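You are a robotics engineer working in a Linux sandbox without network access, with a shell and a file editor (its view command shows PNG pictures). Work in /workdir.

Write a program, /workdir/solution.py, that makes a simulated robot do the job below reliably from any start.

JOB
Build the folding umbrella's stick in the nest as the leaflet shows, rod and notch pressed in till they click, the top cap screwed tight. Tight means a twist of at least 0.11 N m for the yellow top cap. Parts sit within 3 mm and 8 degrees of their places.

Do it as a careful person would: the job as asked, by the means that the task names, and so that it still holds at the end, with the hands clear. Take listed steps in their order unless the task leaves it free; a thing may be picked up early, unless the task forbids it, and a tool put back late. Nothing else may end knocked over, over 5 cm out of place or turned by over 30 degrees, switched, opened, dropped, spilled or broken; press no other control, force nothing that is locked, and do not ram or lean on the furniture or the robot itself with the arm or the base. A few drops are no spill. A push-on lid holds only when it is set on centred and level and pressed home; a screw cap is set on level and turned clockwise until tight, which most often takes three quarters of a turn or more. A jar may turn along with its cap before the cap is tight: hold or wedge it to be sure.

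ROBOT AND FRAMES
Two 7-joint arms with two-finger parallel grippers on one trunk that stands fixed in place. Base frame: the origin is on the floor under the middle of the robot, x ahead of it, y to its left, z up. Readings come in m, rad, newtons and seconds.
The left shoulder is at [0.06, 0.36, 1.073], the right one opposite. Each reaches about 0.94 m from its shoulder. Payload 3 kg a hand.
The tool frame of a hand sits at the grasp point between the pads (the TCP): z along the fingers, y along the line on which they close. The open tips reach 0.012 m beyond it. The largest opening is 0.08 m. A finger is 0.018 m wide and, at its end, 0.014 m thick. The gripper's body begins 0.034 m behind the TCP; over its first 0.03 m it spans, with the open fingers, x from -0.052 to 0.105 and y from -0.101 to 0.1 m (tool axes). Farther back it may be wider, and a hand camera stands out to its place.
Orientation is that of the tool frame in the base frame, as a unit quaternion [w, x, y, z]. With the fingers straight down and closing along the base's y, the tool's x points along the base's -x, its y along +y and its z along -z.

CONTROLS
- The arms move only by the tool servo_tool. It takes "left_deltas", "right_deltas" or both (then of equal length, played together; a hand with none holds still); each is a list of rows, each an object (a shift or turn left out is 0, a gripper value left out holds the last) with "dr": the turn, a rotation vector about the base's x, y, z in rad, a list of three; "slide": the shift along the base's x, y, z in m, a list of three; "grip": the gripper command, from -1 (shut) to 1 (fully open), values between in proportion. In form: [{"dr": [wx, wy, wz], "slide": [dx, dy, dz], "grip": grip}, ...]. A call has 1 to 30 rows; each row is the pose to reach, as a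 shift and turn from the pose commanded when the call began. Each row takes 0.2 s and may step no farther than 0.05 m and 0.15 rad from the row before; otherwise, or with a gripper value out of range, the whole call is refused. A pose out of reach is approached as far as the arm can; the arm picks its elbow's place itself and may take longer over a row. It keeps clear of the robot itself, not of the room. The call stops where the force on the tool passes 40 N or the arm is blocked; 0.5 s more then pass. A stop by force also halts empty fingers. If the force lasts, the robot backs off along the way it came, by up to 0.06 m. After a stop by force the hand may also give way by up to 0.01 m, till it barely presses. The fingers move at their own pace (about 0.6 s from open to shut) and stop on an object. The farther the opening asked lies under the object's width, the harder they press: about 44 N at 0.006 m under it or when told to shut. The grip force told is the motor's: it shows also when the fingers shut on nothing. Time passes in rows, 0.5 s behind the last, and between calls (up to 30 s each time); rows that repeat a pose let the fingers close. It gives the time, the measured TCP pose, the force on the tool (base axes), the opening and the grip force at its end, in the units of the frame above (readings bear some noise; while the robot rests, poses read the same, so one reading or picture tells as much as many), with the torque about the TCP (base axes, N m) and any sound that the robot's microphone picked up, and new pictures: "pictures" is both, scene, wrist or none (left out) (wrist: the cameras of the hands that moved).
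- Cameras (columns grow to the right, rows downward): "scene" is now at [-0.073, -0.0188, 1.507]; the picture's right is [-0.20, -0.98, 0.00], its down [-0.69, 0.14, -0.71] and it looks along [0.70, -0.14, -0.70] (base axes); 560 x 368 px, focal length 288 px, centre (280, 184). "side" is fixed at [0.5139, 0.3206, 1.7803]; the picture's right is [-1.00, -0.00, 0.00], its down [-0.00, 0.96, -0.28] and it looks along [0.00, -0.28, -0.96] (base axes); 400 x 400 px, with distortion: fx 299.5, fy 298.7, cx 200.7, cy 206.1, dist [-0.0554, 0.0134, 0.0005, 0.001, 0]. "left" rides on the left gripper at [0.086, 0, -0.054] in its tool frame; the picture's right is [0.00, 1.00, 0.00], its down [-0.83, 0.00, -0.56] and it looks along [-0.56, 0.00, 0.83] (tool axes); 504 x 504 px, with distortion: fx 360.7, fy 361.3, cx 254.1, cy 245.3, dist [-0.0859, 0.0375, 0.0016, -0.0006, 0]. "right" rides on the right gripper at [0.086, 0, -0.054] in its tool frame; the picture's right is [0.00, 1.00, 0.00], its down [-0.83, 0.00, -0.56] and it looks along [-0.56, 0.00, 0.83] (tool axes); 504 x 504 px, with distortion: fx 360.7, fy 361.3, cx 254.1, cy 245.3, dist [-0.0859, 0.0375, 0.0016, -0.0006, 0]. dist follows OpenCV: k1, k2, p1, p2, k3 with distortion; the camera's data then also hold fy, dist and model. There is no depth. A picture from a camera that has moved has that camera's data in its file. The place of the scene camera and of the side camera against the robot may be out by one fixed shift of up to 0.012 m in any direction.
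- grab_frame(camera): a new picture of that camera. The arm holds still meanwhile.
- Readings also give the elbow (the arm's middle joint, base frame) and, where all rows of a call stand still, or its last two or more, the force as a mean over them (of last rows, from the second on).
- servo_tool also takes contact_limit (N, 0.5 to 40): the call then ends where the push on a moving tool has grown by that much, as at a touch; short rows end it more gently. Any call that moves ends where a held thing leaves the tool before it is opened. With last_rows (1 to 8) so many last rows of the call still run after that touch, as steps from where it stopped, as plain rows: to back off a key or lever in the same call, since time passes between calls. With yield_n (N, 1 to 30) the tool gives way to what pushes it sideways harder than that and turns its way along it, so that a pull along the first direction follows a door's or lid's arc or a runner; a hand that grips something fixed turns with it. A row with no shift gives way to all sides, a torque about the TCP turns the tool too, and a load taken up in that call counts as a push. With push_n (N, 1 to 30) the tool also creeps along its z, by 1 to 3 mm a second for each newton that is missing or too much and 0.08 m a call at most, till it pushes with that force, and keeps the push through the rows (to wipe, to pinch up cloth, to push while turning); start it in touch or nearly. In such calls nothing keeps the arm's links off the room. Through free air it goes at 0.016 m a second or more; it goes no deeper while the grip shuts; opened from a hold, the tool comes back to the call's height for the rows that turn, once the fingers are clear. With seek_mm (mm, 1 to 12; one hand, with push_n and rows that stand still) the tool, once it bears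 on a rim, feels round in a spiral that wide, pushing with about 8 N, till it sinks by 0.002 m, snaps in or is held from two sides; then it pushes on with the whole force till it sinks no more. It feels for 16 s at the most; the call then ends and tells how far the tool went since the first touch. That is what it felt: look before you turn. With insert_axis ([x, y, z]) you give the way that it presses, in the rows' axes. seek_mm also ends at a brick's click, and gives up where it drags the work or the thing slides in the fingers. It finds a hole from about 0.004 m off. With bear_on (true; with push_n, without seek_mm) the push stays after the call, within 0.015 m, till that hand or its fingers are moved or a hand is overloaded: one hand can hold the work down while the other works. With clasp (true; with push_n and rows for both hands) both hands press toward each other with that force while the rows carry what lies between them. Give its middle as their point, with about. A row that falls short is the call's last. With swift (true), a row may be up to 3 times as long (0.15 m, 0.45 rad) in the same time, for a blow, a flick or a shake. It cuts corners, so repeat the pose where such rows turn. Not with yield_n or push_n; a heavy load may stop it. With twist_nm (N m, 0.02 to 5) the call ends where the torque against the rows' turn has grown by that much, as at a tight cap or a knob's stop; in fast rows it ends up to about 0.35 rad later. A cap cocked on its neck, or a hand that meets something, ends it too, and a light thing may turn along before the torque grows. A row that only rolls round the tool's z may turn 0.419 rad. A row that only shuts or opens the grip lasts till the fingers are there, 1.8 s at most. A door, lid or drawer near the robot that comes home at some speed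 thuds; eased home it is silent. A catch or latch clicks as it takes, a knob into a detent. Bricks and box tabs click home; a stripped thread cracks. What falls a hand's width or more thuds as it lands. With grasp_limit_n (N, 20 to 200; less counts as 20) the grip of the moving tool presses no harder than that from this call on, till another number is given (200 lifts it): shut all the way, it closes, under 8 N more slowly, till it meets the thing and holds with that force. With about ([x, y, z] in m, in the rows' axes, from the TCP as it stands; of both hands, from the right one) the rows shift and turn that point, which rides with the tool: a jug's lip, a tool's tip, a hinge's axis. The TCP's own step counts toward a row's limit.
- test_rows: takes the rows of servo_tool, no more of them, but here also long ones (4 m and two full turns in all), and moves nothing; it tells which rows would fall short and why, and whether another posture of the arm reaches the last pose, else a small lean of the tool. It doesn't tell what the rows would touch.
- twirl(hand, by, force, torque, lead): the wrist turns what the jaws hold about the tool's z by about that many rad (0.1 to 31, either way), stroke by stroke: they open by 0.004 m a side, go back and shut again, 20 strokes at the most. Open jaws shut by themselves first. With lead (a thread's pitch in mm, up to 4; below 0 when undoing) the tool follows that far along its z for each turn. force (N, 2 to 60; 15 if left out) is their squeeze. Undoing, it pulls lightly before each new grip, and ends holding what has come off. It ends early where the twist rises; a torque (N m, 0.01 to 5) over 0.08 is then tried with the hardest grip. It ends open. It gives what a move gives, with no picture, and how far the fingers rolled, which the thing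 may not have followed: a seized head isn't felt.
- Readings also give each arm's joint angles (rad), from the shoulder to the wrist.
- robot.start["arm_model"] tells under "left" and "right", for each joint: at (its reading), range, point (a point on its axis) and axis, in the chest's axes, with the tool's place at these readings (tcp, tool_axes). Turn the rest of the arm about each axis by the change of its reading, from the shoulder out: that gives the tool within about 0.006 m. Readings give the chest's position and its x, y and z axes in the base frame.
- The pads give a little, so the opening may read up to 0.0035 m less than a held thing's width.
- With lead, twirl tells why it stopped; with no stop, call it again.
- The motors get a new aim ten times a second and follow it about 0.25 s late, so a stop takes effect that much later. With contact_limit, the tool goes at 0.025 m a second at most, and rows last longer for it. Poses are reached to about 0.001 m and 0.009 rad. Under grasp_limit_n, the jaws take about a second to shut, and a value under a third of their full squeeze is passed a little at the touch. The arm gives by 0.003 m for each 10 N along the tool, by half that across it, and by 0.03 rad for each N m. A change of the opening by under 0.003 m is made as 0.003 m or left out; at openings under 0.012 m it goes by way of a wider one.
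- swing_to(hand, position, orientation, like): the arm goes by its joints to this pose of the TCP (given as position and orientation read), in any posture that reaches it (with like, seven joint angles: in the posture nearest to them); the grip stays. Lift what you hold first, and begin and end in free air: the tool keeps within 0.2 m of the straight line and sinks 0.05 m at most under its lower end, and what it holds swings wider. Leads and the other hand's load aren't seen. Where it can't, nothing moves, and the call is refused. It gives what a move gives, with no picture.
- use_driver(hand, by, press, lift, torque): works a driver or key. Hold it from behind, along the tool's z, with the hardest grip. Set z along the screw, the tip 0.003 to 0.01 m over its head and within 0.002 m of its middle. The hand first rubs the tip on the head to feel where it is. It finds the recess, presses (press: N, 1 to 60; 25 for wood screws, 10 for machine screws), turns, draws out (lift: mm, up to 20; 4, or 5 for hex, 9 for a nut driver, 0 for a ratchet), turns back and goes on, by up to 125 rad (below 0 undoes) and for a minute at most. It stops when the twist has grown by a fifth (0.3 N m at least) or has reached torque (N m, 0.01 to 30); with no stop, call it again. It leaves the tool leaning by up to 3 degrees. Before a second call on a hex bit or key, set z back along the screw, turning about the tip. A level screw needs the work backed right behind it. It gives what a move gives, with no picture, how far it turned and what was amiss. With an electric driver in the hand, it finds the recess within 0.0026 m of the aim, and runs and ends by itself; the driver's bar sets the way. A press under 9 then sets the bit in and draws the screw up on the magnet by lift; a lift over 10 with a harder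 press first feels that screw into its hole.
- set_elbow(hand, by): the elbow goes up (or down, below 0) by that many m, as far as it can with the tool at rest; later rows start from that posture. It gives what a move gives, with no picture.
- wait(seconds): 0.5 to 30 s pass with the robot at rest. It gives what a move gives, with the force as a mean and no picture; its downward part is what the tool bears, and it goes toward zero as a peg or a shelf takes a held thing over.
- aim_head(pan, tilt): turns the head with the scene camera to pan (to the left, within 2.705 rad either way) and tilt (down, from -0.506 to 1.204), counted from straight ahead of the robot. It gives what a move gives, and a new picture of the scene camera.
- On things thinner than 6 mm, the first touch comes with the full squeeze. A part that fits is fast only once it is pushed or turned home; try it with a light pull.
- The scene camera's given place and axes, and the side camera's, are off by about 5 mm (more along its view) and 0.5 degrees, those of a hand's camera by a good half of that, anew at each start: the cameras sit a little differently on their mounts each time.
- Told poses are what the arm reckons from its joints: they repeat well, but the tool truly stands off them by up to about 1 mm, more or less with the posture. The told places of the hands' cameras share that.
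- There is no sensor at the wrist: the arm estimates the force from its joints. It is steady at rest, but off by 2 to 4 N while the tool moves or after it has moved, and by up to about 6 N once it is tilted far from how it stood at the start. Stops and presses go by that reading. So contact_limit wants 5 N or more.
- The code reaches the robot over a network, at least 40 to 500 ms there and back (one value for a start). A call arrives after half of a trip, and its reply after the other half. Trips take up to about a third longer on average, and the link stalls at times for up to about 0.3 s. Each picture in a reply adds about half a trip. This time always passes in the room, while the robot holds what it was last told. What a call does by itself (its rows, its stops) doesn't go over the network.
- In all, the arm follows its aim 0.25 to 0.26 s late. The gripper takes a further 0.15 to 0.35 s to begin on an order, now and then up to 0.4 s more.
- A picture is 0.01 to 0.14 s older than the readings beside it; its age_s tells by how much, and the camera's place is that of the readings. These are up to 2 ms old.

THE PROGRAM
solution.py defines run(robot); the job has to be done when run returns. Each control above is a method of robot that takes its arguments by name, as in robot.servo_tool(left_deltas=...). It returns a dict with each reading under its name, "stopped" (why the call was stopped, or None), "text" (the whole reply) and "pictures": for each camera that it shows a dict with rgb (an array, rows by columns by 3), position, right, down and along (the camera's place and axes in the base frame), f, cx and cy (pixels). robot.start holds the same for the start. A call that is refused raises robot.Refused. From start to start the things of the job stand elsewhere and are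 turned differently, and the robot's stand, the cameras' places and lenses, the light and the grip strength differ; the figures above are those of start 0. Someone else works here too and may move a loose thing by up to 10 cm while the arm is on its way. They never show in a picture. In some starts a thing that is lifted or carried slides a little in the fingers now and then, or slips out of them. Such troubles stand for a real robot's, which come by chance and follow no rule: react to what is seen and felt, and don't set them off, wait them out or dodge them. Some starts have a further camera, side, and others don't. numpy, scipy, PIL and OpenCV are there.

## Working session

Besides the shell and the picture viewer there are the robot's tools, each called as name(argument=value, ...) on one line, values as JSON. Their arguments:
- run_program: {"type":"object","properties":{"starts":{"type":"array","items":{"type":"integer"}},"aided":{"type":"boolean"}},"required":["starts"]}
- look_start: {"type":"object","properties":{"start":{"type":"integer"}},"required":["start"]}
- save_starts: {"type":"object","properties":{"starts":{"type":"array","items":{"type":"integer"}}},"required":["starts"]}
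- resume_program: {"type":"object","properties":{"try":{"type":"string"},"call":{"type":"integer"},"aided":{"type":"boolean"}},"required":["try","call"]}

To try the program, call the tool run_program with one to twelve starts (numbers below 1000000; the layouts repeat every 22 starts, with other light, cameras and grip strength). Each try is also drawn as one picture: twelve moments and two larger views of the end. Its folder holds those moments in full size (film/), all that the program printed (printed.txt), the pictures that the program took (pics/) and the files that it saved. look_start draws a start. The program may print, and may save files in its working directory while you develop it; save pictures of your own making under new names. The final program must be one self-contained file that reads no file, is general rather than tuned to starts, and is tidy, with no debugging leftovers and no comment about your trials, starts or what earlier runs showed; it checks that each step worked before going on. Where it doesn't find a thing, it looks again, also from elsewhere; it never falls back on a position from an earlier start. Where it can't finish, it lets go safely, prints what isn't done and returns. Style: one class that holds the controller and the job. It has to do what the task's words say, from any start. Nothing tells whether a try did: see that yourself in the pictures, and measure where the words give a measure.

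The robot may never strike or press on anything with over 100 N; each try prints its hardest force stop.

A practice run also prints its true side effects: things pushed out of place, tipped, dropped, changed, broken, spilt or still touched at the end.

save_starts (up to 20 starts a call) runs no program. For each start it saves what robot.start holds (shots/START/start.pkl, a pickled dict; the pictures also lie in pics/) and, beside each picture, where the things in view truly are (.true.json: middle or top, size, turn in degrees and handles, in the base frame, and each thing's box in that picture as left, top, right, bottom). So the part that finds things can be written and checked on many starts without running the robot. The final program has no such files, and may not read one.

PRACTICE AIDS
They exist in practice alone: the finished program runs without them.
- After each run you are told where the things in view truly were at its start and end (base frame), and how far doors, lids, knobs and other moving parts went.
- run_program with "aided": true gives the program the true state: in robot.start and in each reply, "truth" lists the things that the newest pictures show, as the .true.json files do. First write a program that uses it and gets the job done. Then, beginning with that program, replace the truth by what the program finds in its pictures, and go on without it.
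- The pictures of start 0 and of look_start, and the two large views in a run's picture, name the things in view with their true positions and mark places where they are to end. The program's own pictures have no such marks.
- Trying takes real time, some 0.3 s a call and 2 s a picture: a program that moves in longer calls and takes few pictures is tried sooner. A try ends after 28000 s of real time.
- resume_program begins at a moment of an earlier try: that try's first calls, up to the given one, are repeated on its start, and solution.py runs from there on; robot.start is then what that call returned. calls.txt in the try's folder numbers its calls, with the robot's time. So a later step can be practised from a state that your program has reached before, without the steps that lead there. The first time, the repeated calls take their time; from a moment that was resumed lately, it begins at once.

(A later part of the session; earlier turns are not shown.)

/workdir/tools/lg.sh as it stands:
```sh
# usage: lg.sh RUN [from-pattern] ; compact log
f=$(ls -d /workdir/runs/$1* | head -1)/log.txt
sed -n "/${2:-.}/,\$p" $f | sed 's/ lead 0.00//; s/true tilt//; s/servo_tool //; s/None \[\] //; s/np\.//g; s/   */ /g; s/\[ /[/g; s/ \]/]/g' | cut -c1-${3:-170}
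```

run_program(starts=[38,41], aided=true)

```text
start 38: the program ran to its end; ended at 793 s after 354 calls; force stops 0; side effects: none; picture: runs/044_start38/film.png
truly, at the start (base frame, m): yellow handle middle [0.757, -0.062, 0.743], turned -71.0 degrees; silver tube middle [0.695, -0.051, 0.784], turned -82.0 degrees; black tube middle [0.704, -0.111, 0.787], turned -82.0 degrees; blue runner middle [0.66, -0.225, 0.738], turned -10.0 degrees; white rosette middle [0.627, -0.122, 0.744], turned -82.0 degrees; thin inner rod middle [0.686, 0.008, 0.792], turned -82.0 degrees; grey notch middle [0.519, -0.223, 0.735], turned 172.0 degrees; yellow top cap middle [0.548, -0.074, 0.728], turned -87.0 degrees; handle nest middle [0.67, 0.13, 0.736], turned -90.0 degrees; spare end of the long tie wire middle [0.776, 0.086, 0.72], turned 91.0 degrees; single notch middle [0.855, 0.12, 0.726], turned -90.0 degrees; single notch middle [0.855, 0.075, 0.726], turned -75.0 degrees; stretcher middle [0.778, 0.289, 0.721], turned to 0.0 degrees (shut 0.0, open 165.0); single notch middle [0.855, 0.03, 0.726], turned -60.0 degrees; stick parts board middle [0.66, -0.087, 0.737], turned -82.0 degrees; single runner middle [0.9, 0.12, 0.742], turned -90.0 degrees
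truly, at the end (base frame, m): yellow handle middle [0.671, 0.13, 0.761], turned 6.0 degrees; silver tube middle [0.671, 0.13, 0.836], turned -97.0 degrees; black tube middle [0.671, 0.13, 0.846], turned -61.0 degrees; blue runner middle [0.671, 0.13, 0.815], turned 83.0 degrees; white rosette middle [0.671, 0.13, 0.911], turned -82.0 degrees; thin inner rod middle [0.671, 0.13, 0.822], turned -110.0 degrees; grey notch middle [0.671, 0.13, 0.906], turned -175.0 degrees; yellow top cap middle [0.671, 0.131, 0.921], turned -142.0 degrees; stick leaflet middle [0.631, 0.459, 0.853], turned -94.0 degrees
truly, parts that move: stretcher turns from 0 (shut) to 165 (open) degrees: 0 at the start, 0 to 0 on the way, 0 at the end; stretcher turns from 0 (shut) to 165 (open) degrees: 0 at the start, 0 to 0 on the way, 0 at the end; stretcher turns from 0 (shut) to 165 (open) degrees: 0 at the start, 0 to 0 on the way, 0 at the end; handle of the blue end nippers turns from 0 (shut) to 15 (open) degrees: 15 at the start, 15 to 15 on the way, 15 at the end; stretcher turns from 0 (shut) to 165 (open) degrees: 0 at the start, 0 to 0 on the way, 0 at the end; stretcher turns from 0 (shut) to 165 (open) degrees: 0 at the start, 0 to 0 on the way, 0 at the end; stretcher turns from 0 (shut) to 165 (open) degrees: 0 at the start, 0 to 0 on the way, 0 at the end; stretcher turns from 0 (shut) to 165 (open) degrees: 0 at the start, 0 to 0 on the way, 0 at the end
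The stick is built and its cap is tight.

start 41: the program ran to its end; ended at 905 s after 366 calls; force stops 0; side effects: none; picture: runs/044_start41/film.png
truly, at the start (base frame, m): yellow handle middle [0.601, -0.375, 0.736], turned 174.0 degrees; silver tube middle [0.682, -0.168, 0.784], turned -89.0 degrees; black tube middle [0.682, -0.228, 0.787], turned -89.0 degrees; blue runner middle [0.738, -0.271, 0.733], turned 178.0 degrees; white rosette middle [0.604, -0.229, 0.744], turned -89.0 degrees; thin inner rod middle [0.681, -0.108, 0.792], turned -89.0 degrees; grey notch middle [0.728, -0.1, 0.736], turned 69.0 degrees; yellow top cap middle [0.525, -0.125, 0.728], turned 84.0 degrees; stick leaflet middle [0.63, 0.348, 0.853], turned -86.0 degrees; handle nest middle [0.67, 0.03, 0.736], turned -90.0 degrees; stick parts board middle [0.642, -0.199, 0.737], turned -89.0 degrees; stretcher middle [0.778, 0.189, 0.721], turned to 0.0 degrees (shut 0.0, open 165.0); stretcher middle [0.796, 0.185, 0.721], turned to 0.0 degrees (shut 0.0, open 165.0); stretcher middle [0.812, 0.181, 0.721], turned to 0.0 degrees (shut 0.0, open 165.0); stretcher middle [0.83, 0.189, 0.721], turned to 0.0 degrees (shut 0.0, open 165.0); handle of the blue end nippers middle [0.804, -0.243, 0.725], turned to 15.0 degrees (shut 0.0, open 15.0)
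truly, at the end (base frame, m): yellow handle middle [0.671, 0.03, 0.761], turned -92.0 degrees; silver tube middle [0.671, 0.03, 0.836], turned -84.0 degrees; black tube middle [0.671, 0.03, 0.846], turned -84.0 degrees; blue runner middle [0.671, 0.03, 0.815], turned -84.0 degrees; white rosette middle [0.67, 0.031, 0.911], turned -130.0 degrees; grey notch middle [0.671, 0.03, 0.906], turned 131.0 degrees; yellow top cap middle [0.671, 0.031, 0.921], turned 96.0 degrees; stick leaflet middle [0.63, 0.348, 0.853], turned -86.0 degrees
truly, parts that move: stretcher turns from 0 (shut) to 165 (open) degrees: 0 at the start, 0 to 0 on the way, 0 at the end; stretcher turns from 0 (shut) to 165 (open) degrees: 0 at the start, 0 to 0 on the way, 0 at the end; stretcher turns from 0 (shut) to 165 (open) degrees: 0 at the start, 0 to 0 on the way, 0 at the end; stretcher turns from 0 (shut) to 165 (open) degrees: 0 at the start, 0 to 0 on the way, 0 at the end; handle of the blue end nippers turns from 0 (shut) to 15 (open) degrees: 15 at the start, 15 to 15 on the way, 15 at the end; spare end of the long tie wire turns from -130 (shut) to 130 (open) degrees: 0 at the start, 0 to 0 on the way, 0 at the end; spare end of the long tie wire turns from -130 (shut) to 130 (open) degrees: 0 at the start, 0 to 0 on the way, 0 at the end; long tie wire turns from -130 (shut) to 130 (open) degrees: 0 at the start, 0 to 0 on the way, 0 at the end
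The stick is built and its cap is tight.
```

```bash
cd /workdir && cp v/final_a.py solution.py && md5sum solution.py && ls runs/041_start38 runs/041_start38/film && grep -n -i "stop\|force" runs/041_start38/calls.txt runs/041_start41/calls.txt | head; for s in 38 41; do echo "== $s"; sh tools/lg.sh 044_start$s . 170 | grep -n -i "press\|heard\|click" ; done
```

```text
7a979d726ab6147fd1636db5bb46fc80  solution.py
runs/041_start38:
calls.txt
film
film.png
pics
printed.txt
solution.py

runs/041_start38/film:
00_0s.png
01_44s.png
02_72s.png
03_108s.png
04_136s.png
05_193s.png
06_245s.png
07_339s.png
08_420s.png
09_579s.png
10_688s.png
11_769s.png
== 38
50: 76 146 . left None ['heard: snap'] [672.2 129.3 857.3] F [-3.7 1.1 21.1] open 6.2
51: 77 148 press True [671.35 129.66 763.23] F [0.8 -1. 0.3] err [-0.05 -0.16 0.23] 1
146:197 368 . left None ['heard: snap'] [671.8 129.5 908.1] F [-1.2 1.3 19.] open 29.4
147:198 369 press True [671.01 130.31 890.96] F [-0.5 0.4 8.1] err [0.07 0.29 -0.04] 0
== 41
50: 79 171 . right None ['heard: snap'] [671.2 30.2 857.] F [-4.2 -2. 16.2] open 6.2
51: 80 172 press True [671.14 31.19 763.07] F [-2.3 -0.8 6.9] err [-0.04 0.18 1.07] 1
151:202 429 . right None ['heard: snap'] [672.2 31.8 911.] F [-1.4 0.1 14.9] open 29.6
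152:203 430 press True [671.38 30.62 891.75] F [-0.1 1. 6.5] err [-0.67 -0.18 0.75] 1
```

```bash
cd /workdir && cat src/20_arm.py | head -5; grep -n "def call" -A32 solution.py; grep -n "def shift" -A40 solution.py; grep -n "def glide" -A22 solution.py
```

```text
    # ---------------------------------------------------------------- model of the arms

    def read_arm_model(self, hand):
        """The arm's joints and its camera's mount, in the base frame, and the gain that a dim camera needs."""
323:    def call(self, control, **arguments):
324-        reply = getattr(self.robot, control)(**arguments)
325-        self.state.update(reply)
326-        self.clicked |= "snap" in reply["text"]
327-        return reply
328-
329-    def pose(self, hand):
330-        w, x, y, z = self.state[hand + "_orientation"]
331-        return np.array(self.state[hand + "_position"]), Rotation.from_quat([x, y, z, w]).as_matrix()
332-
333-    def joints(self, hand):
334-        return np.array(self.state[hand + "_joint angles"])
335-
336-    def opening(self, hand):
337-        return self.state[hand + "_opening"]
338-
339-    def force(self, hand):
340-        return np.array(self.state[hand + "_ft_force"])
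341-
342-    # ---------------------------------------------------------------- model of the arms
343-
344-    def read_arm_model(self, hand):
345-        """The arm's joints and its camera's mount, in the base frame, and the gain that a dim camera needs."""
346-        told = self.state["arm_model"][hand]
347-        chest, chest_axes = np.array(self.state["chest position"]), np.array(self.state["chest axes"])
348-        limits = np.array(told["range"], float)
349-        limits[3, 0] = 0.52  # the arm is at full stretch here; the elbow is not to pass it
350-        axis = unit(np.array(told["axis"]) @ chest_axes)
351-        tool = np.array(told["tool_axes"]) @ chest_axes
352-        picture = self.state["pictures"].get(hand) or self.robot.grab_frame(camera=hand)["pictures"][hand]
353-        p, R = self.pose(hand)
354-        return Record(at=np.array(told["at"]), low=limits[:, 0], high=limits[:, 1], axis=axis,
355-                      cross=np.array([np.cross(np.eye(3), a) for a in axis]),
478:    def shift(self, hand, slide=np.zeros(3), twist=np.zeros(3), step=0.02, opening=None, **options):
479-        """Shifts and turns the tool along a straight line from where it was last sent."""
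480-        count = max(np.linalg.norm(slide) / step, np.linalg.norm(twist) / 0.1)
481-        count = int(np.clip(np.ceil(count), 1, 29))
482-        shares = [(i + 1) / count for i in range(count)] + [1.0]
483-        rows = [{"slide": (share * slide).tolist(), "dr": (share * twist).tolist()} for share in shares]
484-        if opening is not None:
485-            rows[0]["grip"] = float(np.clip(2 * opening / WIDE_OPEN - 1, -1, 1))
486-        return self.call("servo_tool", **{hand + "_deltas": rows}, **options)
487-
488-    def glide(self, hand, p, R=None, **options):
489-        """Goes straight to a pose."""
490-        now, axes = self.pose(hand)
491-        return self.shift(hand, p - now, np.zeros(3) if R is None else turn_between(axes, R), **options)
492-
493-    def set_fingers(self, hand, opening):
494-        return self.shift(hand, opening=opening)
495-
496-    def stopovers(self, hand, q, count):
497-        """Postures that lead from this one up, back or inward, and count more that are picked at random."""
498-        arm, (_, _, tcp, tool) = self.arms[hand], self.chain(hand, q[None])
499-        ways = np.array([Z, unit((arm.point[0] - tcp[0]) * [1, 1, 0]), -tool[0, :, 2]])
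500-        usual = [(0.04, 0, 0), (0.09, 0, 0), (0.15, 0.02, 0), (0.22, 0.05, 0), (0.3, 0.08, 0), (0, 0, 0.08),
501-                 (0.12, 0.05, 0.1), (0.02, 0.1, 0), (0.14, 0.16, 0)]
502-        shifts = np.vstack([usual, self.random.normal((0.06, 0.12, 0.06), 0.08, (count, 3))]) @ ways
503-        shifts[len(usual):] += self.random.normal(0, 0.03, (count, 3))
504-        out = self.solve(hand, tcp + shifts, np.repeat(tool, len(shifts), 0), q)[0]
505-        farther = out[len(usual):] + self.random.random((count, 1)) * (arm.rest - out[len(usual):])
506-        farther += self.random.normal(0, 0.15, farther.shape)
507-        return np.vstack([out, np.clip(farther, arm.low + 0.1, arm.high - 0.1)])
508-
509-    def route(self, hand, goal):
510-        """A short chain of postures that leads to the goal with room to spare, if one is found."""
511-        surroundings = self.opening(hand), self.world(hand), self.load(hand)
512-        ends = np.array([self.joints(hand), goal])
513-        end_points, end_room = self.chain(hand, ends)[2], self.clearance(hand, ends, *surroundings)
514-
515-        def spare(q):
516-            away = cdist(self.chain(hand, q)[2], end_points)
517-            wanted = np.minimum((end_room - 0.002 + 0.3 * away).min(1), 0.025)
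518-            return self.clearance(hand, q, *surroundings) - wanted
488:    def glide(self, hand, p, R=None, **options):
489-        """Goes straight to a pose."""
490-        now, axes = self.pose(hand)
491-        return self.shift(hand, p - now, np.zeros(3) if R is None else turn_between(axes, R), **options)
492-
493-    def set_fingers(self, hand, opening):
494-        return self.shift(hand, opening=opening)
495-
496-    def stopovers(self, hand, q, count):
497-        """Postures that lead from this one up, back or inward, and count more that are picked at random."""
498-        arm, (_, _, tcp, tool) = self.arms[hand], self.chain(hand, q[None])
499-        ways = np.array([Z, unit((arm.point[0] - tcp[0]) * [1, 1, 0]), -tool[0, :, 2]])
500-        usual = [(0.04, 0, 0), (0.09, 0, 0), (0.15, 0.02, 0), (0.22, 0.05, 0), (0.3, 0.08, 0), (0, 0, 0.08),
501-                 (0.12, 0.05, 0.1), (0.02, 0.1, 0), (0.14, 0.16, 0)]
502-        shifts = np.vstack([usual, self.random.normal((0.06, 0.12, 0.06), 0.08, (count, 3))]) @ ways
503-        shifts[len(usual):] += self.random.normal(0, 0.03, (count, 3))
504-        out = self.solve(hand, tcp + shifts, np.repeat(tool, len(shifts), 0), q)[0]
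505-        farther = out[len(usual):] + self.random.random((count, 1)) * (arm.rest - out[len(usual):])
506-        farther += self.random.normal(0, 0.15, farther.shape)
507-        return np.vstack([out, np.clip(farther, arm.low + 0.1, arm.high - 0.1)])
508-
509-    def route(self, hand, goal):
510-        """A short chain of postures that leads to the goal with room to spare, if one is found."""
```

```bash
cd /workdir && for s in 38 41; do echo "== $s"; python - <<EOF
L=[l.split() for l in open('runs/041_start$s/calls.txt') if l[0].isdigit()]
p=0;o=[]
for l in L:
    t=float(l[1]); o.append(f"{l[0]}{l[3][:2]}{t-p:.1f}"); p=t
print(' '.join(o))
EOF
done; head -3 runs/041_start38/calls.txt; sh tools/lg.sh 044_start38 . 130 | sed -n '30,56p;128,152p'
```

```text
== 38
1se1.1 2se0.9 3sw2.1 4se1.0 5sw1.4 6se0.8 7sw1.6 8se0.8 9sw2.6 10sw1.7 11se0.9 12sw2.2 13sw1.8 14se0.8 15sw3.3 16se0.7 17sw1.9 18se0.8 19sw10.9 20sw1.5 21se0.7 22sw1.8 23sw2.8 24sw2.9 25sw0.9 26se0.7 27se5.0 28sw1.3 29se0.7 30se1.1 31se2.0 32se1.8 33se1.8 34sw1.4 35sw3.5 36sw1.0 37se2.2 38se1.8 39sw7.5 40sw2.0 41sw1.1 42se0.7 43se1.7 44se0.9 45se1.6 46se1.2 47se1.5 48se0.8 49sw2.6 50sw2.4 51sw2.4 52se1.5 53sw1.9 54sw2.2 55sw2.2 56sw1.2 57se0.7 58se1.3 59se1.9 60se1.4 61se1.7 62sw1.8 63se2.2 64se2.4 65sw2.6 66sw2.1 67se0.7 68se1.6 69se1.0 70se1.9 71se1.2 72se1.1 73se1.2 74se1.3 75se1.4 76se1.5 77se0.8 78sw3.5 79sw2.1 80se1.5 81sw1.0 82sw1.9 83se0.7 84se1.1 85se2.0 86se1.4 87se1.7 88sw2.6 89se2.9 90se1.0 91sw2.6 92sw1.9 93se0.9 94se1.6 95se1.0 96se4.9 97se1.2 98se1.5 99se0.8 100sw2.7 101sw2.3 102sw2.2 103se1.8 104sw1.1 105sw1.8 106sw1.8 107sw0.9 108se0.7 109se1.3 110se1.9 111se1.4 112se1.7 113sw1.8 114se2.2 115se1.5 116sw3.0 117sw2.6 118se0.8 119se1.4 120se1.0 121se5.0 122se1.1 123se1.6 124se0.7 125sw2.1 126sw2.4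 127sw2.3 128sw1.4 129sw2.1 130sw1.0 131se0.7 132sw3.3 133sw2.9 134se0.8 135se2.6 136sw1.0 137sw3.0 138se0.7 139se1.1 140se2.0 141se1.4 142se1.8 143sw1.8 144sw1.7 145se2.2 146se0.9 147sw4.3 148sw2.3 149sw2.4 150se0.8 151se1.4 152se0.8 153se1.6 154se0.9 155se3.6 156se1.3 157se1.6 158se0.7 159sw4.4 160sw2.0 161sw1.9 162sw1.2 163sw1.3 164sw2.3 165sw2.2 166se0.9 167sw3.6 168se0.7 169sw4.7 170sw1.8 171se1.3 172sw1.8 173sw1.8 174sw1.6 175se0.7 176se1.1 177se1.9 178se1.4 179se1.7 180sw2.0 181se2.2 182se1.4 183sw4.3 184sw2.3 185sw1.7 186sw1.5 187se0.8 188se1.6 189se1.0 190se1.3 191se1.2 192se1.1 193se1.2 194se1.8 195se1.5 196se0.8 197sw2.9 198sw1.7 199sw1.6 200sw2.3 201se1.3 202sw1.2 203sw1.6 204se0.8 205se1.1 206se1.9 207se1.9 208se1.7 209sw1.0 210sw1.7 211se2.3 212se1.0 213sw2.4 214sw2.7 215se0.7 216se1.6 217se1.0 218se1.6 219se1.7 220se1.6 221se0.7 222sw1.7 223sw1.5 224sw2.2 225sw1.6 226sw2.0 227sw1.6 228sw1.8 229sw0.9 230se0.7 231sw2.8 232se0.7 233sw3.7 234sw1.8 235se1.4 236sw1.9 237sw1.7 238sw0.9 239se0.8 240se1.3 241se2.0 242se1.4 243se1.7 244sw1.3 245sw2.3 246se2.9 247se1.0 248sw3.3 249sw2.0 250se0.7 251se1.7 252se0.7 253se1.8 254se0.9 255se1.2 256se1.8 257se1.7 258se0.8 259sw6.2 260sw1.4 261sw1.7 262se1.5 263sw2.5 264sw1.1 265se0.8 266se1.0 267se1.7 268se1.4 269se1.4 270sw2.5 271sw1.6 272sw1.6 273se0.8 274se1.2 275se2.0 276tw6.9 277se3.0 278tw6.9 279se3.0 280tw7.0 281se2.9 282tw6.9 283se3.0 284tw7.3 285se2.9 286tw7.0 287se2.9 288tw7.0 289se2.9 290tw7.0 291se2.9 292tw7.0 293se3.0 294tw6.9 295se3.0 296tw6.9 297se3.1 298tw6.6 299se3.0 300tw6.6 301se3.0 302tw6.9 303se3.0 304tw6.9 305se3.0 306tw7.0 307se2.9 308tw7.0 309se2.9 310tw7.0 311se2.9 312tw7.0 313se2.9 314tw7.0 315se3.0 316tw6.9 317se3.0 318tw6.9 319se3.0 320tw6.9 321se3.0 322tw6.9 323se3.0 324se1.5 325se1.2 326se2.7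 327se1.4 328se2.9 329se1.8 330se1.0 331se2.8 332se1.1 333se1.0 334se1.3 335se1.3 336se1.9 337se1.4 338sw3.1 339sw2.5 340sw2.5 341sw2.6 342sw1.9 343sw1.0 344se0.7 345sw1.5 346sw1.5 347sw2.2 348sw2.5 349sw2.6
== 41
1se1.4 2se1.6 3sw2.0 4se1.1 5sw2.0 6se0.9 7sw1.9 8se1.0 9sw2.4 10se1.2 11sw2.2 12sw2.2 13se1.0 14sw3.5 15sw1.1 16se1.0 17sw2.0 18se1.0 19sw12.3 20se1.0 21sw4.6 22se1.0 23sw5.0 24sw3.5 25sw1.1 26se1.0 27se5.1 28sw1.3 29sw3.3 30sw3.3 31sw1.3 32se0.9 33se1.7 34se2.1 35se2.1 36se2.0 37sw2.4 38sw1.9 39sw2.1 40sw1.6 41se2.5 42se1.2 43sw3.3 44sw2.6 45sw1.4 46se0.9 47se2.0 48se1.2 49se1.7 50se1.6 51se1.8 52se1.0 53sw2.4 54sw2.6 55sw2.6 56se1.6 57sw2.2 58sw1.6 59sw2.2 60se1.0 61se1.3 62se2.2 63se1.6 64se2.0 65sw1.6 66se2.4 67se1.2 68sw4.2 69sw2.2 70sw2.0 71sw1.4 72se1.0 73se2.0 74se1.2 75se2.2 76se1.4 77se1.4 78se1.4 79se1.8 80se1.8 81se1.0 82sw3.3 83sw2.1 84sw2.0 85sw1.7 86se1.7 87sw1.2 88sw2.4 89se1.7 90se1.4 91se2.2 92se1.6 93se2.0 94sw1.9 95se2.4 96se1.2 97sw2.7 98sw2.4 99sw2.3 100se1.0 101se2.0 102se1.2 103se5.2 104se1.4 105se1.8 106se1.0 107sw3.6 108sw2.3 109sw1.7 110se1.7 111sw1.2 112sw1.8 113se1.0 114se1.4 115se2.2 116se1.5 117se2.0 118sw2.8 119se3.1 120se1.3 121sw2.7 122sw2.1 123sw1.9 124se0.9 125se2.0 126se1.2 127se5.1 128se1.8 129se1.8 130se1.0 131sw4.7 132sw2.2 133sw1.7 134sw1.7 135sw1.3 136sw2.7 137se0.9 138sw3.6 139sw3.2 140se1.0 141sw4.6 142se1.0 143se3.6 144sw2.2 145se1.0 146se1.6 147se2.1 148se1.6 149se2.0 150sw2.9 151sw2.6 152sw1.1 153se2.4 154se1.2 155sw3.0 156sw2.7 157se0.9 158se1.9 159se1.0 160se2.1 161se0.9 162se2.2 163se1.2 164se3.7 165se1.6 166se1.8 167se1.0 168sw3.3 169sw2.7 170sw1.8 171sw2.0 172sw1.9 173se1.0 174sw4.3 175se0.9 176se5.3 177sw1.8 178se1.0 179se1.6 180se2.2 181se1.5 182se2.0 183sw2.2 184sw1.6 185sw1.8 186se2.4 187se1.2 188sw4.0 189sw3.4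 190se0.9 191se2.1 192se1.2 193se1.6 194se1.4 195se1.4 196se1.3 197se2.0 198se1.8 199se1.0 200sw4.7 201sw3.4 202se1.4 203sw1.2 204sw2.5 205se1.7 206se1.6 207se2.2 208se2.0 209se2.0 210sw2.2 211sw1.5 212se2.4 213se1.2 214se8.5 215se1.8 216se1.2 217se1.8 218se1.4 219se1.7 220se1.0 221sw2.1 222sw2.4 223se1.0 224sw1.8 225sw2.6 226sw1.1 227se1.0 228se3.2 229sw2.3 230sw2.7 231sw2.7 232se1.0 233se1.4 234se2.3 235se1.6 236se2.0 237sw2.6 238sw1.7 239se2.5 240se1.2 241se8.1 242se1.8 243se1.2 244se1.3 245se1.8 246se1.8 247se1.0 248se7.1 249sw2.4 250sw2.3 251sw2.4 252sw1.2 253se0.9 254se1.5 255se1.9 256se1.6 257se1.8 258sw1.6 259sw2.1 260sw2.0 261sw1.1 262se1.0 263se1.4 264se2.2 265tw7.2 266se3.2 267tw7.2 268se3.2 269tw7.2 270se3.1 271tw6.9 272se3.2 273tw7.2 274se3.2 275tw7.1 276se3.2 277tw7.2 278se3.1 279tw7.2 280se3.2 281tw6.9 282se3.1 283tw7.2 284se3.2 285tw6.9 286se3.2 287tw7.2 288se3.1 289tw7.2 290se3.2 291tw6.9 292se3.1 293tw7.2 294se3.2 295tw7.1 296se3.2 297tw6.9 298se3.2 299tw7.2 300se3.2 301tw7.2 302se3.1 303tw6.9 304se3.2 305tw7.2 306se3.1 307tw7.2 308se3.2 309tw7.2 310se3.1 311tw7.2 312se3.2 313se1.9 314se1.2 315se3.0 316se1.6 317se3.2 318se1.9 319se1.2 320se3.1 321se1.6 322se1.2 323se1.6 324se1.5 325se1.4 326se1.6 327sw3.1 328sw2.7 329sw2.6 330sw2.7 331sw1.2 332se1.0 333sw2.0 334sw2.5 335sw1.8 336sw2.6 337sw2.2
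1 1.1 s servo_tool
2 2.0 s servo_tool
3 4.1 s swing_to
 48 98 fit handle [671.48 130.3 739.22] tilt 0.2 s 0.59 err [1.45 0.38 1.22] 0 moved [0.82 0. 1.48] off [1.13 1.94 -0.66 -1.59]
 48 98 ===== add rod real 81s
 48 98 plan left stick cost 0.30 (0.17,0.13) lean 0 foot [0. 0. 95.5] to [671.48 130.3 857.24] tilt 0 1s
 48 98 pick rod
 51 106 reach_for rod
 57 116 fit rod [686.16 8.3 731.75] tilt 0.0 s 0.42 err [0.16 0.3 -0.25] 0 moved [-0.35 -0.14 0.02] off [0. 0.]
 59 119 . left [686.3 8.6 827.5] F [0.7 -0.1 0.5] open 17.3
 61 122 insert
 63 126 . left [671.8 129.3 892.6] F [0.4 1.4 1.3] open 6.2
 69 137 watch ['left', 'right'] [555.5 111.5 830.8]
 69 137 line_up left
 70 138 fit 1 [670.31 130.15 737.76] tilt 0.2 s 0.52 moved [-0.54 -0.21 0.02] off [-0.15 0.4 1.49 0.85]
 70 138 fit handle [670.52 130.45 737.74] tilt 0.3 s 0.62 err [0.62 0.41 -0.26] 0 moved [-0.96 0.15 0.] off [-0.15 0.4 1.49 0.85]
 70 138 fit rod [671.84 129.86 797.93] tilt 0.3 s 0.76 err [-0.42 -0.28 0.93] 0 moved [0.43 -0.28 0.87] off [0.37 0.56 1.43 1.02]
 70 138 fit rod [671.97 130.02 798.56] tilt 0.4 s 0.78 err [-0.35 -0.17 1.56] 0 moved [0.55 -0.12 1.51] off [0.03 0.48 1.51 0.91]
 70 138 fit rod [672.04 130.08 798.64] tilt 0.4 s 0.78 err [-0.31 -0.13 1.64] 0 moved [0.62 -0.06 1.58] off [-0.13 0.46 1.52 0.88]
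 71 140 . left [670.3 129.6 885.6] F [-0.3 0.3 0.1] open 6.2
 72 141 . left [670.6 131.3 881.4] F [0.1 0.8 1.] open 6.2
 73 143 . left stopped in row 7 (left hand): the force on the tool changed by as much as was asked; the commanded pose now lies on
 73 143 lower True [670.74 130.76 763.83] F [0.4 0.8 2.1] err [-0.52 0.62 0.83] 0
 76 146 . left None ['heard: snap'] [672.2 129.3 857.3] F [-3.7 1.1 21.1] open 6.2
 77 148 press True [671.35 129.66 763.23] F [0.8 -1. 0.3] err [-0.05 -0.16 0.23] 1
 77 148 let_go left
 79 151 confirm
 80 151 fit 1 [670.41 130.21 737.75] tilt 0.3 s 0.55 moved [-0.44 -0.15 0.01] off [0.07 -0.08 1.81 0.82]
 80 151 fit rod [670.32 130.5 762.44] tilt 0.3 s 0.73 err [-0.03 0.58 0.44] 0 moved [-0.4 0.13 0.7] off [0.06 -0.16 1.66 0.79]
 80 151 ===== add silver tube real 117s
173 325 plan left stick cost 0.34 (0.21,0.12) lean 0 foot [0. 0. 17.5] to [670.55 130.9 908.24] tilt 0 1s
173 325 pick notch
175 332 reach_for notch
180 339 fit notch [519.42 -223.13 720.04] tilt 0.5 s 0.33 err [0.43 -0.27 0.04] 0 moved [0.38 -0.33 0.21] off [0. 0.]
182 343 . left [519.5 -223.6 737.9] F [0.1 1.3 2.] open 40.8
184 346 insert
186 350 . left [670.9 131. 932.] F [0.4 -0.2 0.4] open 29.4
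191 360 watch ['left', 'right'] [548.9 140.9 923.8]
191 360 line_up left
192 361 fit 5 [670.17 129.87 737.74] tilt 0.3 s 0.53 moved [-0.68 -0.5 0.] off [0.47 0.01 0.48 1.02]
192 361 fit black tube [670.34 130.5 790.74] tilt 0.2 s 0.61 err [0.17 -0.5 -0.26] 0 moved [0.24 -0.33 0.] off [0.47 0.01 0.48 1.0
192 361 fit notch [670.6 130.78 914.96] tilt 0.2 s 0.50 err [-0.34 -0.21 0.96] 0 moved [-0.12 0.13 0.52] off [0.69 0.27 0.94 1.5]
192 361 fit notch [670.62 130.87 914.98] tilt 0.3 s 0.50 err [-0.31 -0.12 0.98] 0 moved [-0.1 0.22 0.54] off [0.45 0.25 0.98 1.38]
192 361 fit notch [670.63 130.9 914.98] tilt 0.3 s 0.50 err [-0.3 -0.1 0.98] 0 moved [-0.09 0.25 0.54] off [0.38 0.25 0.99 1.36]
193 363 . left [670. 130.5 925.3] F [0.4 0. 1.4] open 29.4
194 364 . left [670.9 130.4 920.8] F [0.4 0.1 0.9] open 29.4
195 366 . left [670.9 129.6 909.6] F [0. 1.3 7.] open 29.4
195 366 lower True [670.64 129.8 892.26] F [0. 1.3 7.] err [0.67 -0.21 0.26] 0
197 368 . left None ['heard: snap'] [671.8 129.5 908.1] F [-1.2 1.3 19.] open 29.4
198 369 press True [671.01 130.31 890.96] F [-0.5 0.4 8.1] err [0.07 0.29 -0.04] 0
198 369 let_go left
200 372 confirm
201 373 fit 5 [670.09 130.01 737.74] tilt 0.2 s 0.53 moved [-0.77 -0.36 0.] off [0.62 -0.18 0.46 0.6]
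201 373 fit notch [670.56 130.44 891.39] tilt 0.3 s 0.51 err [-0.36 0.46 0.39] 0 moved [0.55 -0.06 0.65] off [0.59 0.03 0.82 0.78]
201 373 ===== add rosette real 287s
```

```bash
cd /workdir && cat > solution.py <<'EOF'
def run(robot):
    s = robot.start
    print(s.get("stopped"), [l[:160] for l in s["text"].split("\n") if any(w in l for w in ("stop", "heard", "ft_force", "position"))][:8])
EOF
```

```text
(no output)
```

resume_program(try="041_start38", call=193)

```text
start 38: the program ran to its end; ended at 348 s after 0 calls; force stops 0; side effects: stick notch is still touched; picture: runs/045_start38/film.png
truly, at the start (base frame, m): yellow handle middle [0.757, -0.062, 0.743], turned -71.0 degrees; silver tube middle [0.695, -0.051, 0.784], turned -82.0 degrees; black tube middle [0.704, -0.111, 0.787], turned -82.0 degrees; blue runner middle [0.66, -0.225, 0.738], turned -10.0 degrees; white rosette middle [0.627, -0.122, 0.744], turned -82.0 degrees; thin inner rod middle [0.686, 0.008, 0.792], turned -82.0 degrees; grey notch middle [0.519, -0.223, 0.735], turned 172.0 degrees; yellow top cap middle [0.548, -0.074, 0.728], turned -87.0 degrees; handle nest middle [0.67, 0.13, 0.736], turned -90.0 degrees; spare end of the long tie wire middle [0.776, 0.086, 0.72], turned 91.0 degrees; single notch middle [0.855, 0.12, 0.726], turned -90.0 degrees; single notch middle [0.855, 0.075, 0.726], turned -75.0 degrees; stretcher middle [0.778, 0.289, 0.721], turned to 0.0 degrees (shut 0.0, open 165.0); single notch middle [0.855, 0.03, 0.726], turned -60.0 degrees; stick parts board middle [0.66, -0.087, 0.737], turned -82.0 degrees; single runner middle [0.9, 0.12, 0.742], turned -90.0 degrees
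truly, at the end (base frame, m): yellow handle middle [0.67, 0.13, 0.761], turned -180.0 degrees; silver tube middle [0.67, 0.13, 0.836], turned -100.0 degrees; black tube middle [0.67, 0.13, 0.846], turned -64.0 degrees; blue runner middle [0.67, 0.13, 0.815], turned 118.0 degrees; white rosette middle [0.627, -0.122, 0.744], turned -82.0 degrees; thin inner rod middle [0.67, 0.13, 0.822], turned -112.0 degrees; grey notch middle [0.671, 0.13, 0.906], turned 173.0 degrees; yellow top cap middle [0.548, -0.074, 0.728], turned -87.0 degrees; handle nest middle [0.67, 0.13, 0.736], turned -90.0 degrees; spare end of the long tie wire middle [0.775, 0.121, 0.72], turned to 0.0 degrees (shut -130.0, open 130.0); spare end of the long tie wire middle [0.775, 0.104, 0.72], turned to 0.0 degrees (shut -130.0, open 130.0); spare end of the long tie wire middle [0.776, 0.086, 0.72], turned 91.0 degrees; spare end of the long tie wire middle [0.795, 0.121, 0.72], turned to 0.0 degrees (shut -130.0, open 130.0); spare end of the long tie wire middle [0.795, 0.104, 0.72], turned to 0.0 degrees (shut -130.0, open 130.0); spare end of the long tie wire middle [0.796, 0.086, 0.72], turned 91.0 degrees; spare end of the long tie wire middle [0.816, 0.086, 0.72], turned 91.0 degrees
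truly, parts that move: stretcher turns from 0 (shut) to 165 (open) degrees: 0 at the start, 0 to 0 on the way, 0 at the end; stretcher turns from 0 (shut) to 165 (open) degrees: 0 at the start, 0 to 0 on the way, 0 at the end; stretcher turns from 0 (shut) to 165 (open) degrees: 0 at the start, 0 to 0 on the way, 0 at the end; handle of the blue end nippers turns from 0 (shut) to 15 (open) degrees: 15 at the start, 15 to 15 on the way, 15 at the end; stretcher turns from 0 (shut) to 165 (open) degrees: 0 at the start, 0 to 0 on the way, 0 at the end; stretcher turns from 0 (shut) to 165 (open) degrees: 0 at the start, 0 to 0 on the way, 0 at the end; stretcher turns from 0 (shut) to 165 (open) degrees: 0 at the start, 0 to 0 on the way, 0 at the end; stretcher turns from 0 (shut) to 165 (open) degrees: 0 at the start, 0 to 0 on the way, 0 at the end
None ['left_position: [0.6714, 0.1293, 0.9082]', 'left_ft_force: [0.3, 0.4, 6.1]', 'right_position: [0.5477, 0.1385, 0.9245]', 'right_ft_force: [1.6, -0.2, -0.8]', 'chest position: [-0.0003, 0.0001, 1.0731]']
```

resume_program(try="041_start38", call=337)

```text
start 38: the program ran to its end; ended at 744 s after 0 calls; force stops 1, the hardest at 40 N; side effects: none; picture: runs/046_start38/film.png
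truly, at the start (base frame, m): yellow handle middle [0.757, -0.062, 0.743], turned -71.0 degrees; silver tube middle [0.695, -0.051, 0.784], turned -82.0 degrees; black tube middle [0.704, -0.111, 0.787], turned -82.0 degrees; blue runner middle [0.66, -0.225, 0.738], turned -10.0 degrees; white rosette middle [0.627, -0.122, 0.744], turned -82.0 degrees; thin inner rod middle [0.686, 0.008, 0.792], turned -82.0 degrees; grey notch middle [0.519, -0.223, 0.735], turned 172.0 degrees; yellow top cap middle [0.548, -0.074, 0.728], turned -87.0 degrees; handle nest middle [0.67, 0.13, 0.736], turned -90.0 degrees; spare end of the long tie wire middle [0.776, 0.086, 0.72], turned 91.0 degrees; single notch middle [0.855, 0.12, 0.726], turned -90.0 degrees; single notch middle [0.855, 0.075, 0.726], turned -75.0 degrees; stretcher middle [0.778, 0.289, 0.721], turned to 0.0 degrees (shut 0.0, open 165.0); single notch middle [0.855, 0.03, 0.726], turned -60.0 degrees; stick parts board middle [0.66, -0.087, 0.737], turned -82.0 degrees; single runner middle [0.9, 0.12, 0.742], turned -90.0 degrees
truly, at the end (base frame, m): yellow handle middle [0.67, 0.13, 0.761], turned 178.0 degrees; black tube middle [0.67, 0.13, 0.846], turned -70.0 degrees; blue runner middle [0.67, 0.13, 0.815], turned 110.0 degrees; white rosette middle [0.669, 0.131, 0.911], turned -88.0 degrees; grey notch middle [0.67, 0.13, 0.906], turned 167.0 degrees; yellow top cap middle [0.67, 0.13, 0.921], turned -122.0 degrees; handle nest middle [0.67, 0.13, 0.736], turned -90.0 degrees; spare end of the long tie wire middle [0.775, 0.104, 0.72], turned to 0.0 degrees (shut -130.0, open 130.0); spare end of the long tie wire middle [0.775, 0.121, 0.72], turned to 0.0 degrees (shut -130.0, open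 130.0); spare end of the long tie wire middle [0.796, 0.086, 0.72], turned 91.0 degrees; spare end of the long tie wire middle [0.795, 0.104, 0.72], turned to 0.0 degrees (shut -130.0, open 130.0); spare end of the long tie wire middle [0.795, 0.121, 0.72], turned to 0.0 degrees (shut -130.0, open 130.0); spare end of the long tie wire middle [0.816, 0.086, 0.72], turned 91.0 degrees; spare end of the long tie wire middle [0.815, 0.104, 0.72], turned to 0.0 degrees (shut -130.0, open 130.0); spare end of the long tie wire middle [0.815, 0.121, 0.72], turned to 0.0 degrees (shut -130.0, open 130.0); stick parts board middle [0.66, -0.087, 0.737], turned -82.0 degrees
truly, parts that move: stretcher turns from 0 (shut) to 165 (open) degrees: 0 at the start, 0 to 0 on the way, 0 at the end; spare end of the long tie wire turns from -130 (shut) to 130 (open) degrees: 0 at the start, 0 to 0 on the way, 0 at the end; spare end of the long tie wire turns from -130 (shut) to 130 (open) degrees: 0 at the start, 0 to 0 on the way, 0 at the end; spare end of the long tie wire turns from -130 (shut) to 130 (open) degrees: 0 at the start, 0 to 0 on the way, 0 at the end; spare end of the long tie wire turns from -130 (shut) to 130 (open) degrees: 0 at the start, 0 to 0 on the way, 0 at the end; spare end of the long tie wire turns from -130 (shut) to 130 (open) degrees: 0 at the start, 0 to 0 on the way, 0 at the end; spare end of the long tie wire turns from -130 (shut) to 130 (open) degrees: 0 at the start, 0 to 0 on the way, 0 at the end; spare end of the long tie wire turns from -130 (shut) to 130 (open) degrees: 0 at the start, 0 to 0 on the way, 0 at the end
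None ['left_position: [0.6689, 0.1328, 0.977]', 'left_ft_force: [0.8, 1.1, 0.6]', 'right_position: [0.6581, 0.0892, 0.8874]', 'right_ft_force: [-3.1, -2.5, 3.2]', 'chest position: [-0.0002, 0.0001, 1.0731]', 'stops so far: 1, the hardest at 40 N']
```

resume_program(try="041_start38", call=326)

```text
start 38: the program ran to its end; ended at 726 s after 0 calls; force stops 1, the hardest at 40 N; side effects: stick notch is still touched; stick cap is still touched; picture: runs/047_start38/film.png
truly, at the start (base frame, m): yellow handle middle [0.757, -0.062, 0.743], turned -71.0 degrees; silver tube middle [0.695, -0.051, 0.784], turned -82.0 degrees; black tube middle [0.704, -0.111, 0.787], turned -82.0 degrees; blue runner middle [0.66, -0.225, 0.738], turned -10.0 degrees; white rosette middle [0.627, -0.122, 0.744], turned -82.0 degrees; thin inner rod middle [0.686, 0.008, 0.792], turned -82.0 degrees; grey notch middle [0.519, -0.223, 0.735], turned 172.0 degrees; yellow top cap middle [0.548, -0.074, 0.728], turned -87.0 degrees; handle nest middle [0.67, 0.13, 0.736], turned -90.0 degrees; spare end of the long tie wire middle [0.776, 0.086, 0.72], turned 91.0 degrees; single notch middle [0.855, 0.12, 0.726], turned -90.0 degrees; single notch middle [0.855, 0.075, 0.726], turned -75.0 degrees; stretcher middle [0.778, 0.289, 0.721], turned to 0.0 degrees (shut 0.0, open 165.0); single notch middle [0.855, 0.03, 0.726], turned -60.0 degrees; stick parts board middle [0.66, -0.087, 0.737], turned -82.0 degrees; single runner middle [0.9, 0.12, 0.742], turned -90.0 degrees
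truly, at the end (base frame, m): yellow handle middle [0.67, 0.131, 0.761], turned 178.0 degrees; black tube middle [0.669, 0.131, 0.846], turned -70.0 degrees; blue runner middle [0.67, 0.131, 0.816], turned 110.0 degrees; white rosette middle [0.668, 0.132, 0.911], turned -88.0 degrees; grey notch middle [0.669, 0.132, 0.906], turned 167.0 degrees; yellow top cap middle [0.669, 0.132, 0.921], turned -121.0 degrees; handle nest middle [0.67, 0.13, 0.736], turned -90.0 degrees; spare end of the long tie wire middle [0.775, 0.121, 0.72], turned to 0.0 degrees (shut -130.0, open 130.0); spare end of the long tie wire middle [0.775, 0.104, 0.72], turned to 0.0 degrees (shut -130.0, open 130.0); spare end of the long tie wire middle [0.795, 0.121, 0.72], turned to 0.0 degrees (shut -130.0, open 130.0); spare end of the long tie wire middle [0.795, 0.104, 0.72], turned to 0.0 degrees (shut -130.0, open 130.0); spare end of the long tie wire middle [0.796, 0.086, 0.72], turned 91.0 degrees; spare end of the long tie wire middle [0.815, 0.121, 0.72], turned to 0.0 degrees (shut -130.0, open 130.0); spare end of the long tie wire middle [0.815, 0.104, 0.72], turned to 0.0 degrees (shut -130.0, open 130.0); spare end of the long tie wire middle [0.816, 0.086, 0.72], turned 91.0 degrees; single notch middle [0.855, 0.12, 0.726], turned -90.0 degrees
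truly, parts that move: stretcher turns from 0 (shut) to 165 (open) degrees: 0 at the start, 0 to 0 on the way, 0 at the end; spare end of the long tie wire turns from -130 (shut) to 130 (open) degrees: 0 at the start, 0 to 0 on the way, 0 at the end; spare end of the long tie wire turns from -130 (shut) to 130 (open) degrees: 0 at the start, 0 to 0 on the way, 0 at the end; spare end of the long tie wire turns from -130 (shut) to 130 (open) degrees: 0 at the start, 0 to 0 on the way, 0 at the end; spare end of the long tie wire turns from -130 (shut) to 130 (open) degrees: 0 at the start, 0 to 0 on the way, 0 at the end; spare end of the long tie wire turns from -130 (shut) to 130 (open) degrees: 0 at the start, 0 to 0 on the way, 0 at the end; spare end of the long tie wire turns from -130 (shut) to 130 (open) degrees: 0 at the start, 0 to 0 on the way, 0 at the end; spare end of the long tie wire turns from -130 (shut) to 130 (open) degrees: 0 at the start, 0 to 0 on the way, 0 at the end
None ['left_position: [0.6692, 0.1322, 0.9273]', 'left_ft_force: [1.3, -2.1, 1.5]', 'right_position: [0.668, 0.1274, 0.8875]', 'right_ft_force: [-4.3, 0.2, 3.4]', 'chest position: [-0.0002, 0.0001, 1.0731]', 'stops so far: 1, the hardest at 40 N']
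```

resume_program(try="041_start38", call=275)

```text
start 38: the program ran to its end; ended at 483 s after 0 calls; force stops 1, the hardest at 40 N; side effects: stick notch is still touched; picture: runs/048_start38/film.png
truly, at the start (base frame, m): yellow handle middle [0.757, -0.062, 0.743], turned -71.0 degrees; silver tube middle [0.695, -0.051, 0.784], turned -82.0 degrees; black tube middle [0.704, -0.111, 0.787], turned -82.0 degrees; blue runner middle [0.66, -0.225, 0.738], turned -10.0 degrees; white rosette middle [0.627, -0.122, 0.744], turned -82.0 degrees; thin inner rod middle [0.686, 0.008, 0.792], turned -82.0 degrees; grey notch middle [0.519, -0.223, 0.735], turned 172.0 degrees; yellow top cap middle [0.548, -0.074, 0.728], turned -87.0 degrees; handle nest middle [0.67, 0.13, 0.736], turned -90.0 degrees; spare end of the long tie wire middle [0.776, 0.086, 0.72], turned 91.0 degrees; single notch middle [0.855, 0.12, 0.726], turned -90.0 degrees; single notch middle [0.855, 0.075, 0.726], turned -75.0 degrees; stretcher middle [0.778, 0.289, 0.721], turned to 0.0 degrees (shut 0.0, open 165.0); single notch middle [0.855, 0.03, 0.726], turned -60.0 degrees; stick parts board middle [0.66, -0.087, 0.737], turned -82.0 degrees; single runner middle [0.9, 0.12, 0.742], turned -90.0 degrees
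truly, at the end (base frame, m): yellow handle middle [0.67, 0.13, 0.761], turned 180.0 degrees; black tube middle [0.67, 0.131, 0.846], turned -64.0 degrees; blue runner middle [0.67, 0.131, 0.815], turned 116.0 degrees; white rosette middle [0.669, 0.131, 0.911], turned -82.0 degrees; grey notch middle [0.67, 0.131, 0.906], turned 173.0 degrees; yellow top cap middle [0.67, 0.131, 0.925], turned -99.0 degrees; handle nest middle [0.67, 0.13, 0.736], turned -90.0 degrees; spare end of the long tie wire middle [0.775, 0.121, 0.72], turned to 0.0 degrees (shut -130.0, open 130.0); spare end of the long tie wire middle [0.775, 0.104, 0.72], turned to 0.0 degrees (shut -130.0, open 130.0); spare end of the long tie wire middle [0.795, 0.121, 0.72], turned to 0.0 degrees (shut -130.0, open 130.0); spare end of the long tie wire middle [0.795, 0.104, 0.72], turned to 0.0 degrees (shut -130.0, open 130.0); spare end of the long tie wire middle [0.796, 0.086, 0.72], turned 91.0 degrees; spare end of the long tie wire middle [0.815, 0.121, 0.72], turned to 0.0 degrees (shut -130.0, open 130.0); spare end of the long tie wire middle [0.815, 0.104, 0.72], turned to 0.0 degrees (shut -130.0, open 130.0); spare end of the long tie wire middle [0.816, 0.086, 0.72], turned 91.0 degrees; single notch middle [0.855, 0.12, 0.726], turned -90.0 degrees
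truly, parts that move: stretcher turns from 0 (shut) to 165 (open) degrees: 0 at the start, 0 to 0 on the way, 0 at the end; spare end of the long tie wire turns from -130 (shut) to 130 (open) degrees: 0 at the start, 0 to 0 on the way, 0 at the end; spare end of the long tie wire turns from -130 (shut) to 130 (open) degrees: 0 at the start, 0 to 0 on the way, 0 at the end; spare end of the long tie wire turns from -130 (shut) to 130 (open) degrees: 0 at the start, 0 to 0 on the way, 0 at the end; spare end of the long tie wire turns from -130 (shut) to 130 (open) degrees: 0 at the start, 0 to 0 on the way, 0 at the end; spare end of the long tie wire turns from -130 (shut) to 130 (open) degrees: 0 at the start, 0 to 0 on the way, 0 at the end; spare end of the long tie wire turns from -130 (shut) to 130 (open) degrees: 0 at the start, 0 to 0 on the way, 0 at the end; spare end of the long tie wire turns from -130 (shut) to 130 (open) degrees: 0 at the start, 0 to 0 on the way, 0 at the end
None ['left_position: [0.6692, 0.132, 0.93]', 'left_ft_force: [0.3, 0.2, 1.7]', 'right_position: [0.6686, 0.1267, 0.8875]', 'right_ft_force: [-2.7, -3.0, 3.9]', 'chest position: [-0.0002, 0.0001, 1.0731]', 'stops so far: 1, the hardest at 40 N']
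```

resume_program(try="041_start38", call=219)

```text
start 38: the program ran to its end; ended at 390 s after 0 calls; force stops 0; side effects: none; picture: runs/049_start38/film.png
truly, at the start (base frame, m): yellow handle middle [0.757, -0.062, 0.743], turned -71.0 degrees; silver tube middle [0.695, -0.051, 0.784], turned -82.0 degrees; black tube middle [0.704, -0.111, 0.787], turned -82.0 degrees; blue runner middle [0.66, -0.225, 0.738], turned -10.0 degrees; white rosette middle [0.627, -0.122, 0.744], turned -82.0 degrees; thin inner rod middle [0.686, 0.008, 0.792], turned -82.0 degrees; grey notch middle [0.519, -0.223, 0.735], turned 172.0 degrees; yellow top cap middle [0.548, -0.074, 0.728], turned -87.0 degrees; handle nest middle [0.67, 0.13, 0.736], turned -90.0 degrees; spare end of the long tie wire middle [0.776, 0.086, 0.72], turned 91.0 degrees; single notch middle [0.855, 0.12, 0.726], turned -90.0 degrees; single notch middle [0.855, 0.075, 0.726], turned -75.0 degrees; stretcher middle [0.778, 0.289, 0.721], turned to 0.0 degrees (shut 0.0, open 165.0); single notch middle [0.855, 0.03, 0.726], turned -60.0 degrees; stick parts board middle [0.66, -0.087, 0.737], turned -82.0 degrees; single runner middle [0.9, 0.12, 0.742], turned -90.0 degrees
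truly, at the end (base frame, m): yellow handle middle [0.67, 0.13, 0.761], turned -180.0 degrees; silver tube middle [0.67, 0.131, 0.836], turned -100.0 degrees; black tube middle [0.67, 0.13, 0.846], turned -64.0 degrees; blue runner middle [0.67, 0.13, 0.816], turned 118.0 degrees; white rosette middle [0.671, 0.13, 0.911], turned -82.0 degrees; grey notch middle [0.67, 0.13, 0.906], turned 173.0 degrees; yellow top cap middle [0.548, -0.074, 0.728], turned -87.0 degrees; handle nest middle [0.67, 0.13, 0.736], turned -90.0 degrees; spare end of the long tie wire middle [0.775, 0.121, 0.72], turned to 0.0 degrees (shut -130.0, open 130.0); spare end of the long tie wire middle [0.775, 0.104, 0.72], turned to 0.0 degrees (shut -130.0, open 130.0); spare end of the long tie wire middle [0.795, 0.121, 0.72], turned to 0.0 degrees (shut -130.0, open 130.0); spare end of the long tie wire middle [0.795, 0.104, 0.72], turned to 0.0 degrees (shut -130.0, open 130.0); spare end of the long tie wire middle [0.796, 0.086, 0.72], turned 91.0 degrees; spare end of the long tie wire middle [0.815, 0.121, 0.72], turned to 0.0 degrees (shut -130.0, open 130.0); spare end of the long tie wire middle [0.815, 0.104, 0.72], turned to 0.0 degrees (shut -130.0, open 130.0); spare end of the long tie wire middle [0.816, 0.086, 0.72], turned 91.0 degrees
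truly, parts that move: stretcher turns from 0 (shut) to 165 (open) degrees: 0 at the start, 0 to 0 on the way, 0 at the end; spare end of the long tie wire turns from -130 (shut) to 130 (open) degrees: 0 at the start, 0 to 0 on the way, 0 at the end; spare end of the long tie wire turns from -130 (shut) to 130 (open) degrees: 0 at the start, 0 to 0 on the way, 0 at the end; spare end of the long tie wire turns from -130 (shut) to 130 (open) degrees: 0 at the start, 0 to 0 on the way, 0 at the end; spare end of the long tie wire turns from -130 (shut) to 130 (open) degrees: 0 at the start, 0 to 0 on the way, 0 at the end; spare end of the long tie wire turns from -130 (shut) to 130 (open) degrees: 0 at the start, 0 to 0 on the way, 0 at the end; spare end of the long tie wire turns from -130 (shut) to 130 (open) degrees: 0 at the start, 0 to 0 on the way, 0 at the end; spare end of the long tie wire turns from -130 (shut) to 130 (open) degrees: 0 at the start, 0 to 0 on the way, 0 at the end
None ['left_position: [0.6715, 0.1296, 0.914]', 'left_ft_force: [0.4, 1.3, 1.7]', 'right_position: [0.7075, 0.0241, 0.9797]', 'right_ft_force: [-1.8, -1.9, 2.0]', 'chest position: [-0.0002, 0.0001, 1.0731]']
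```

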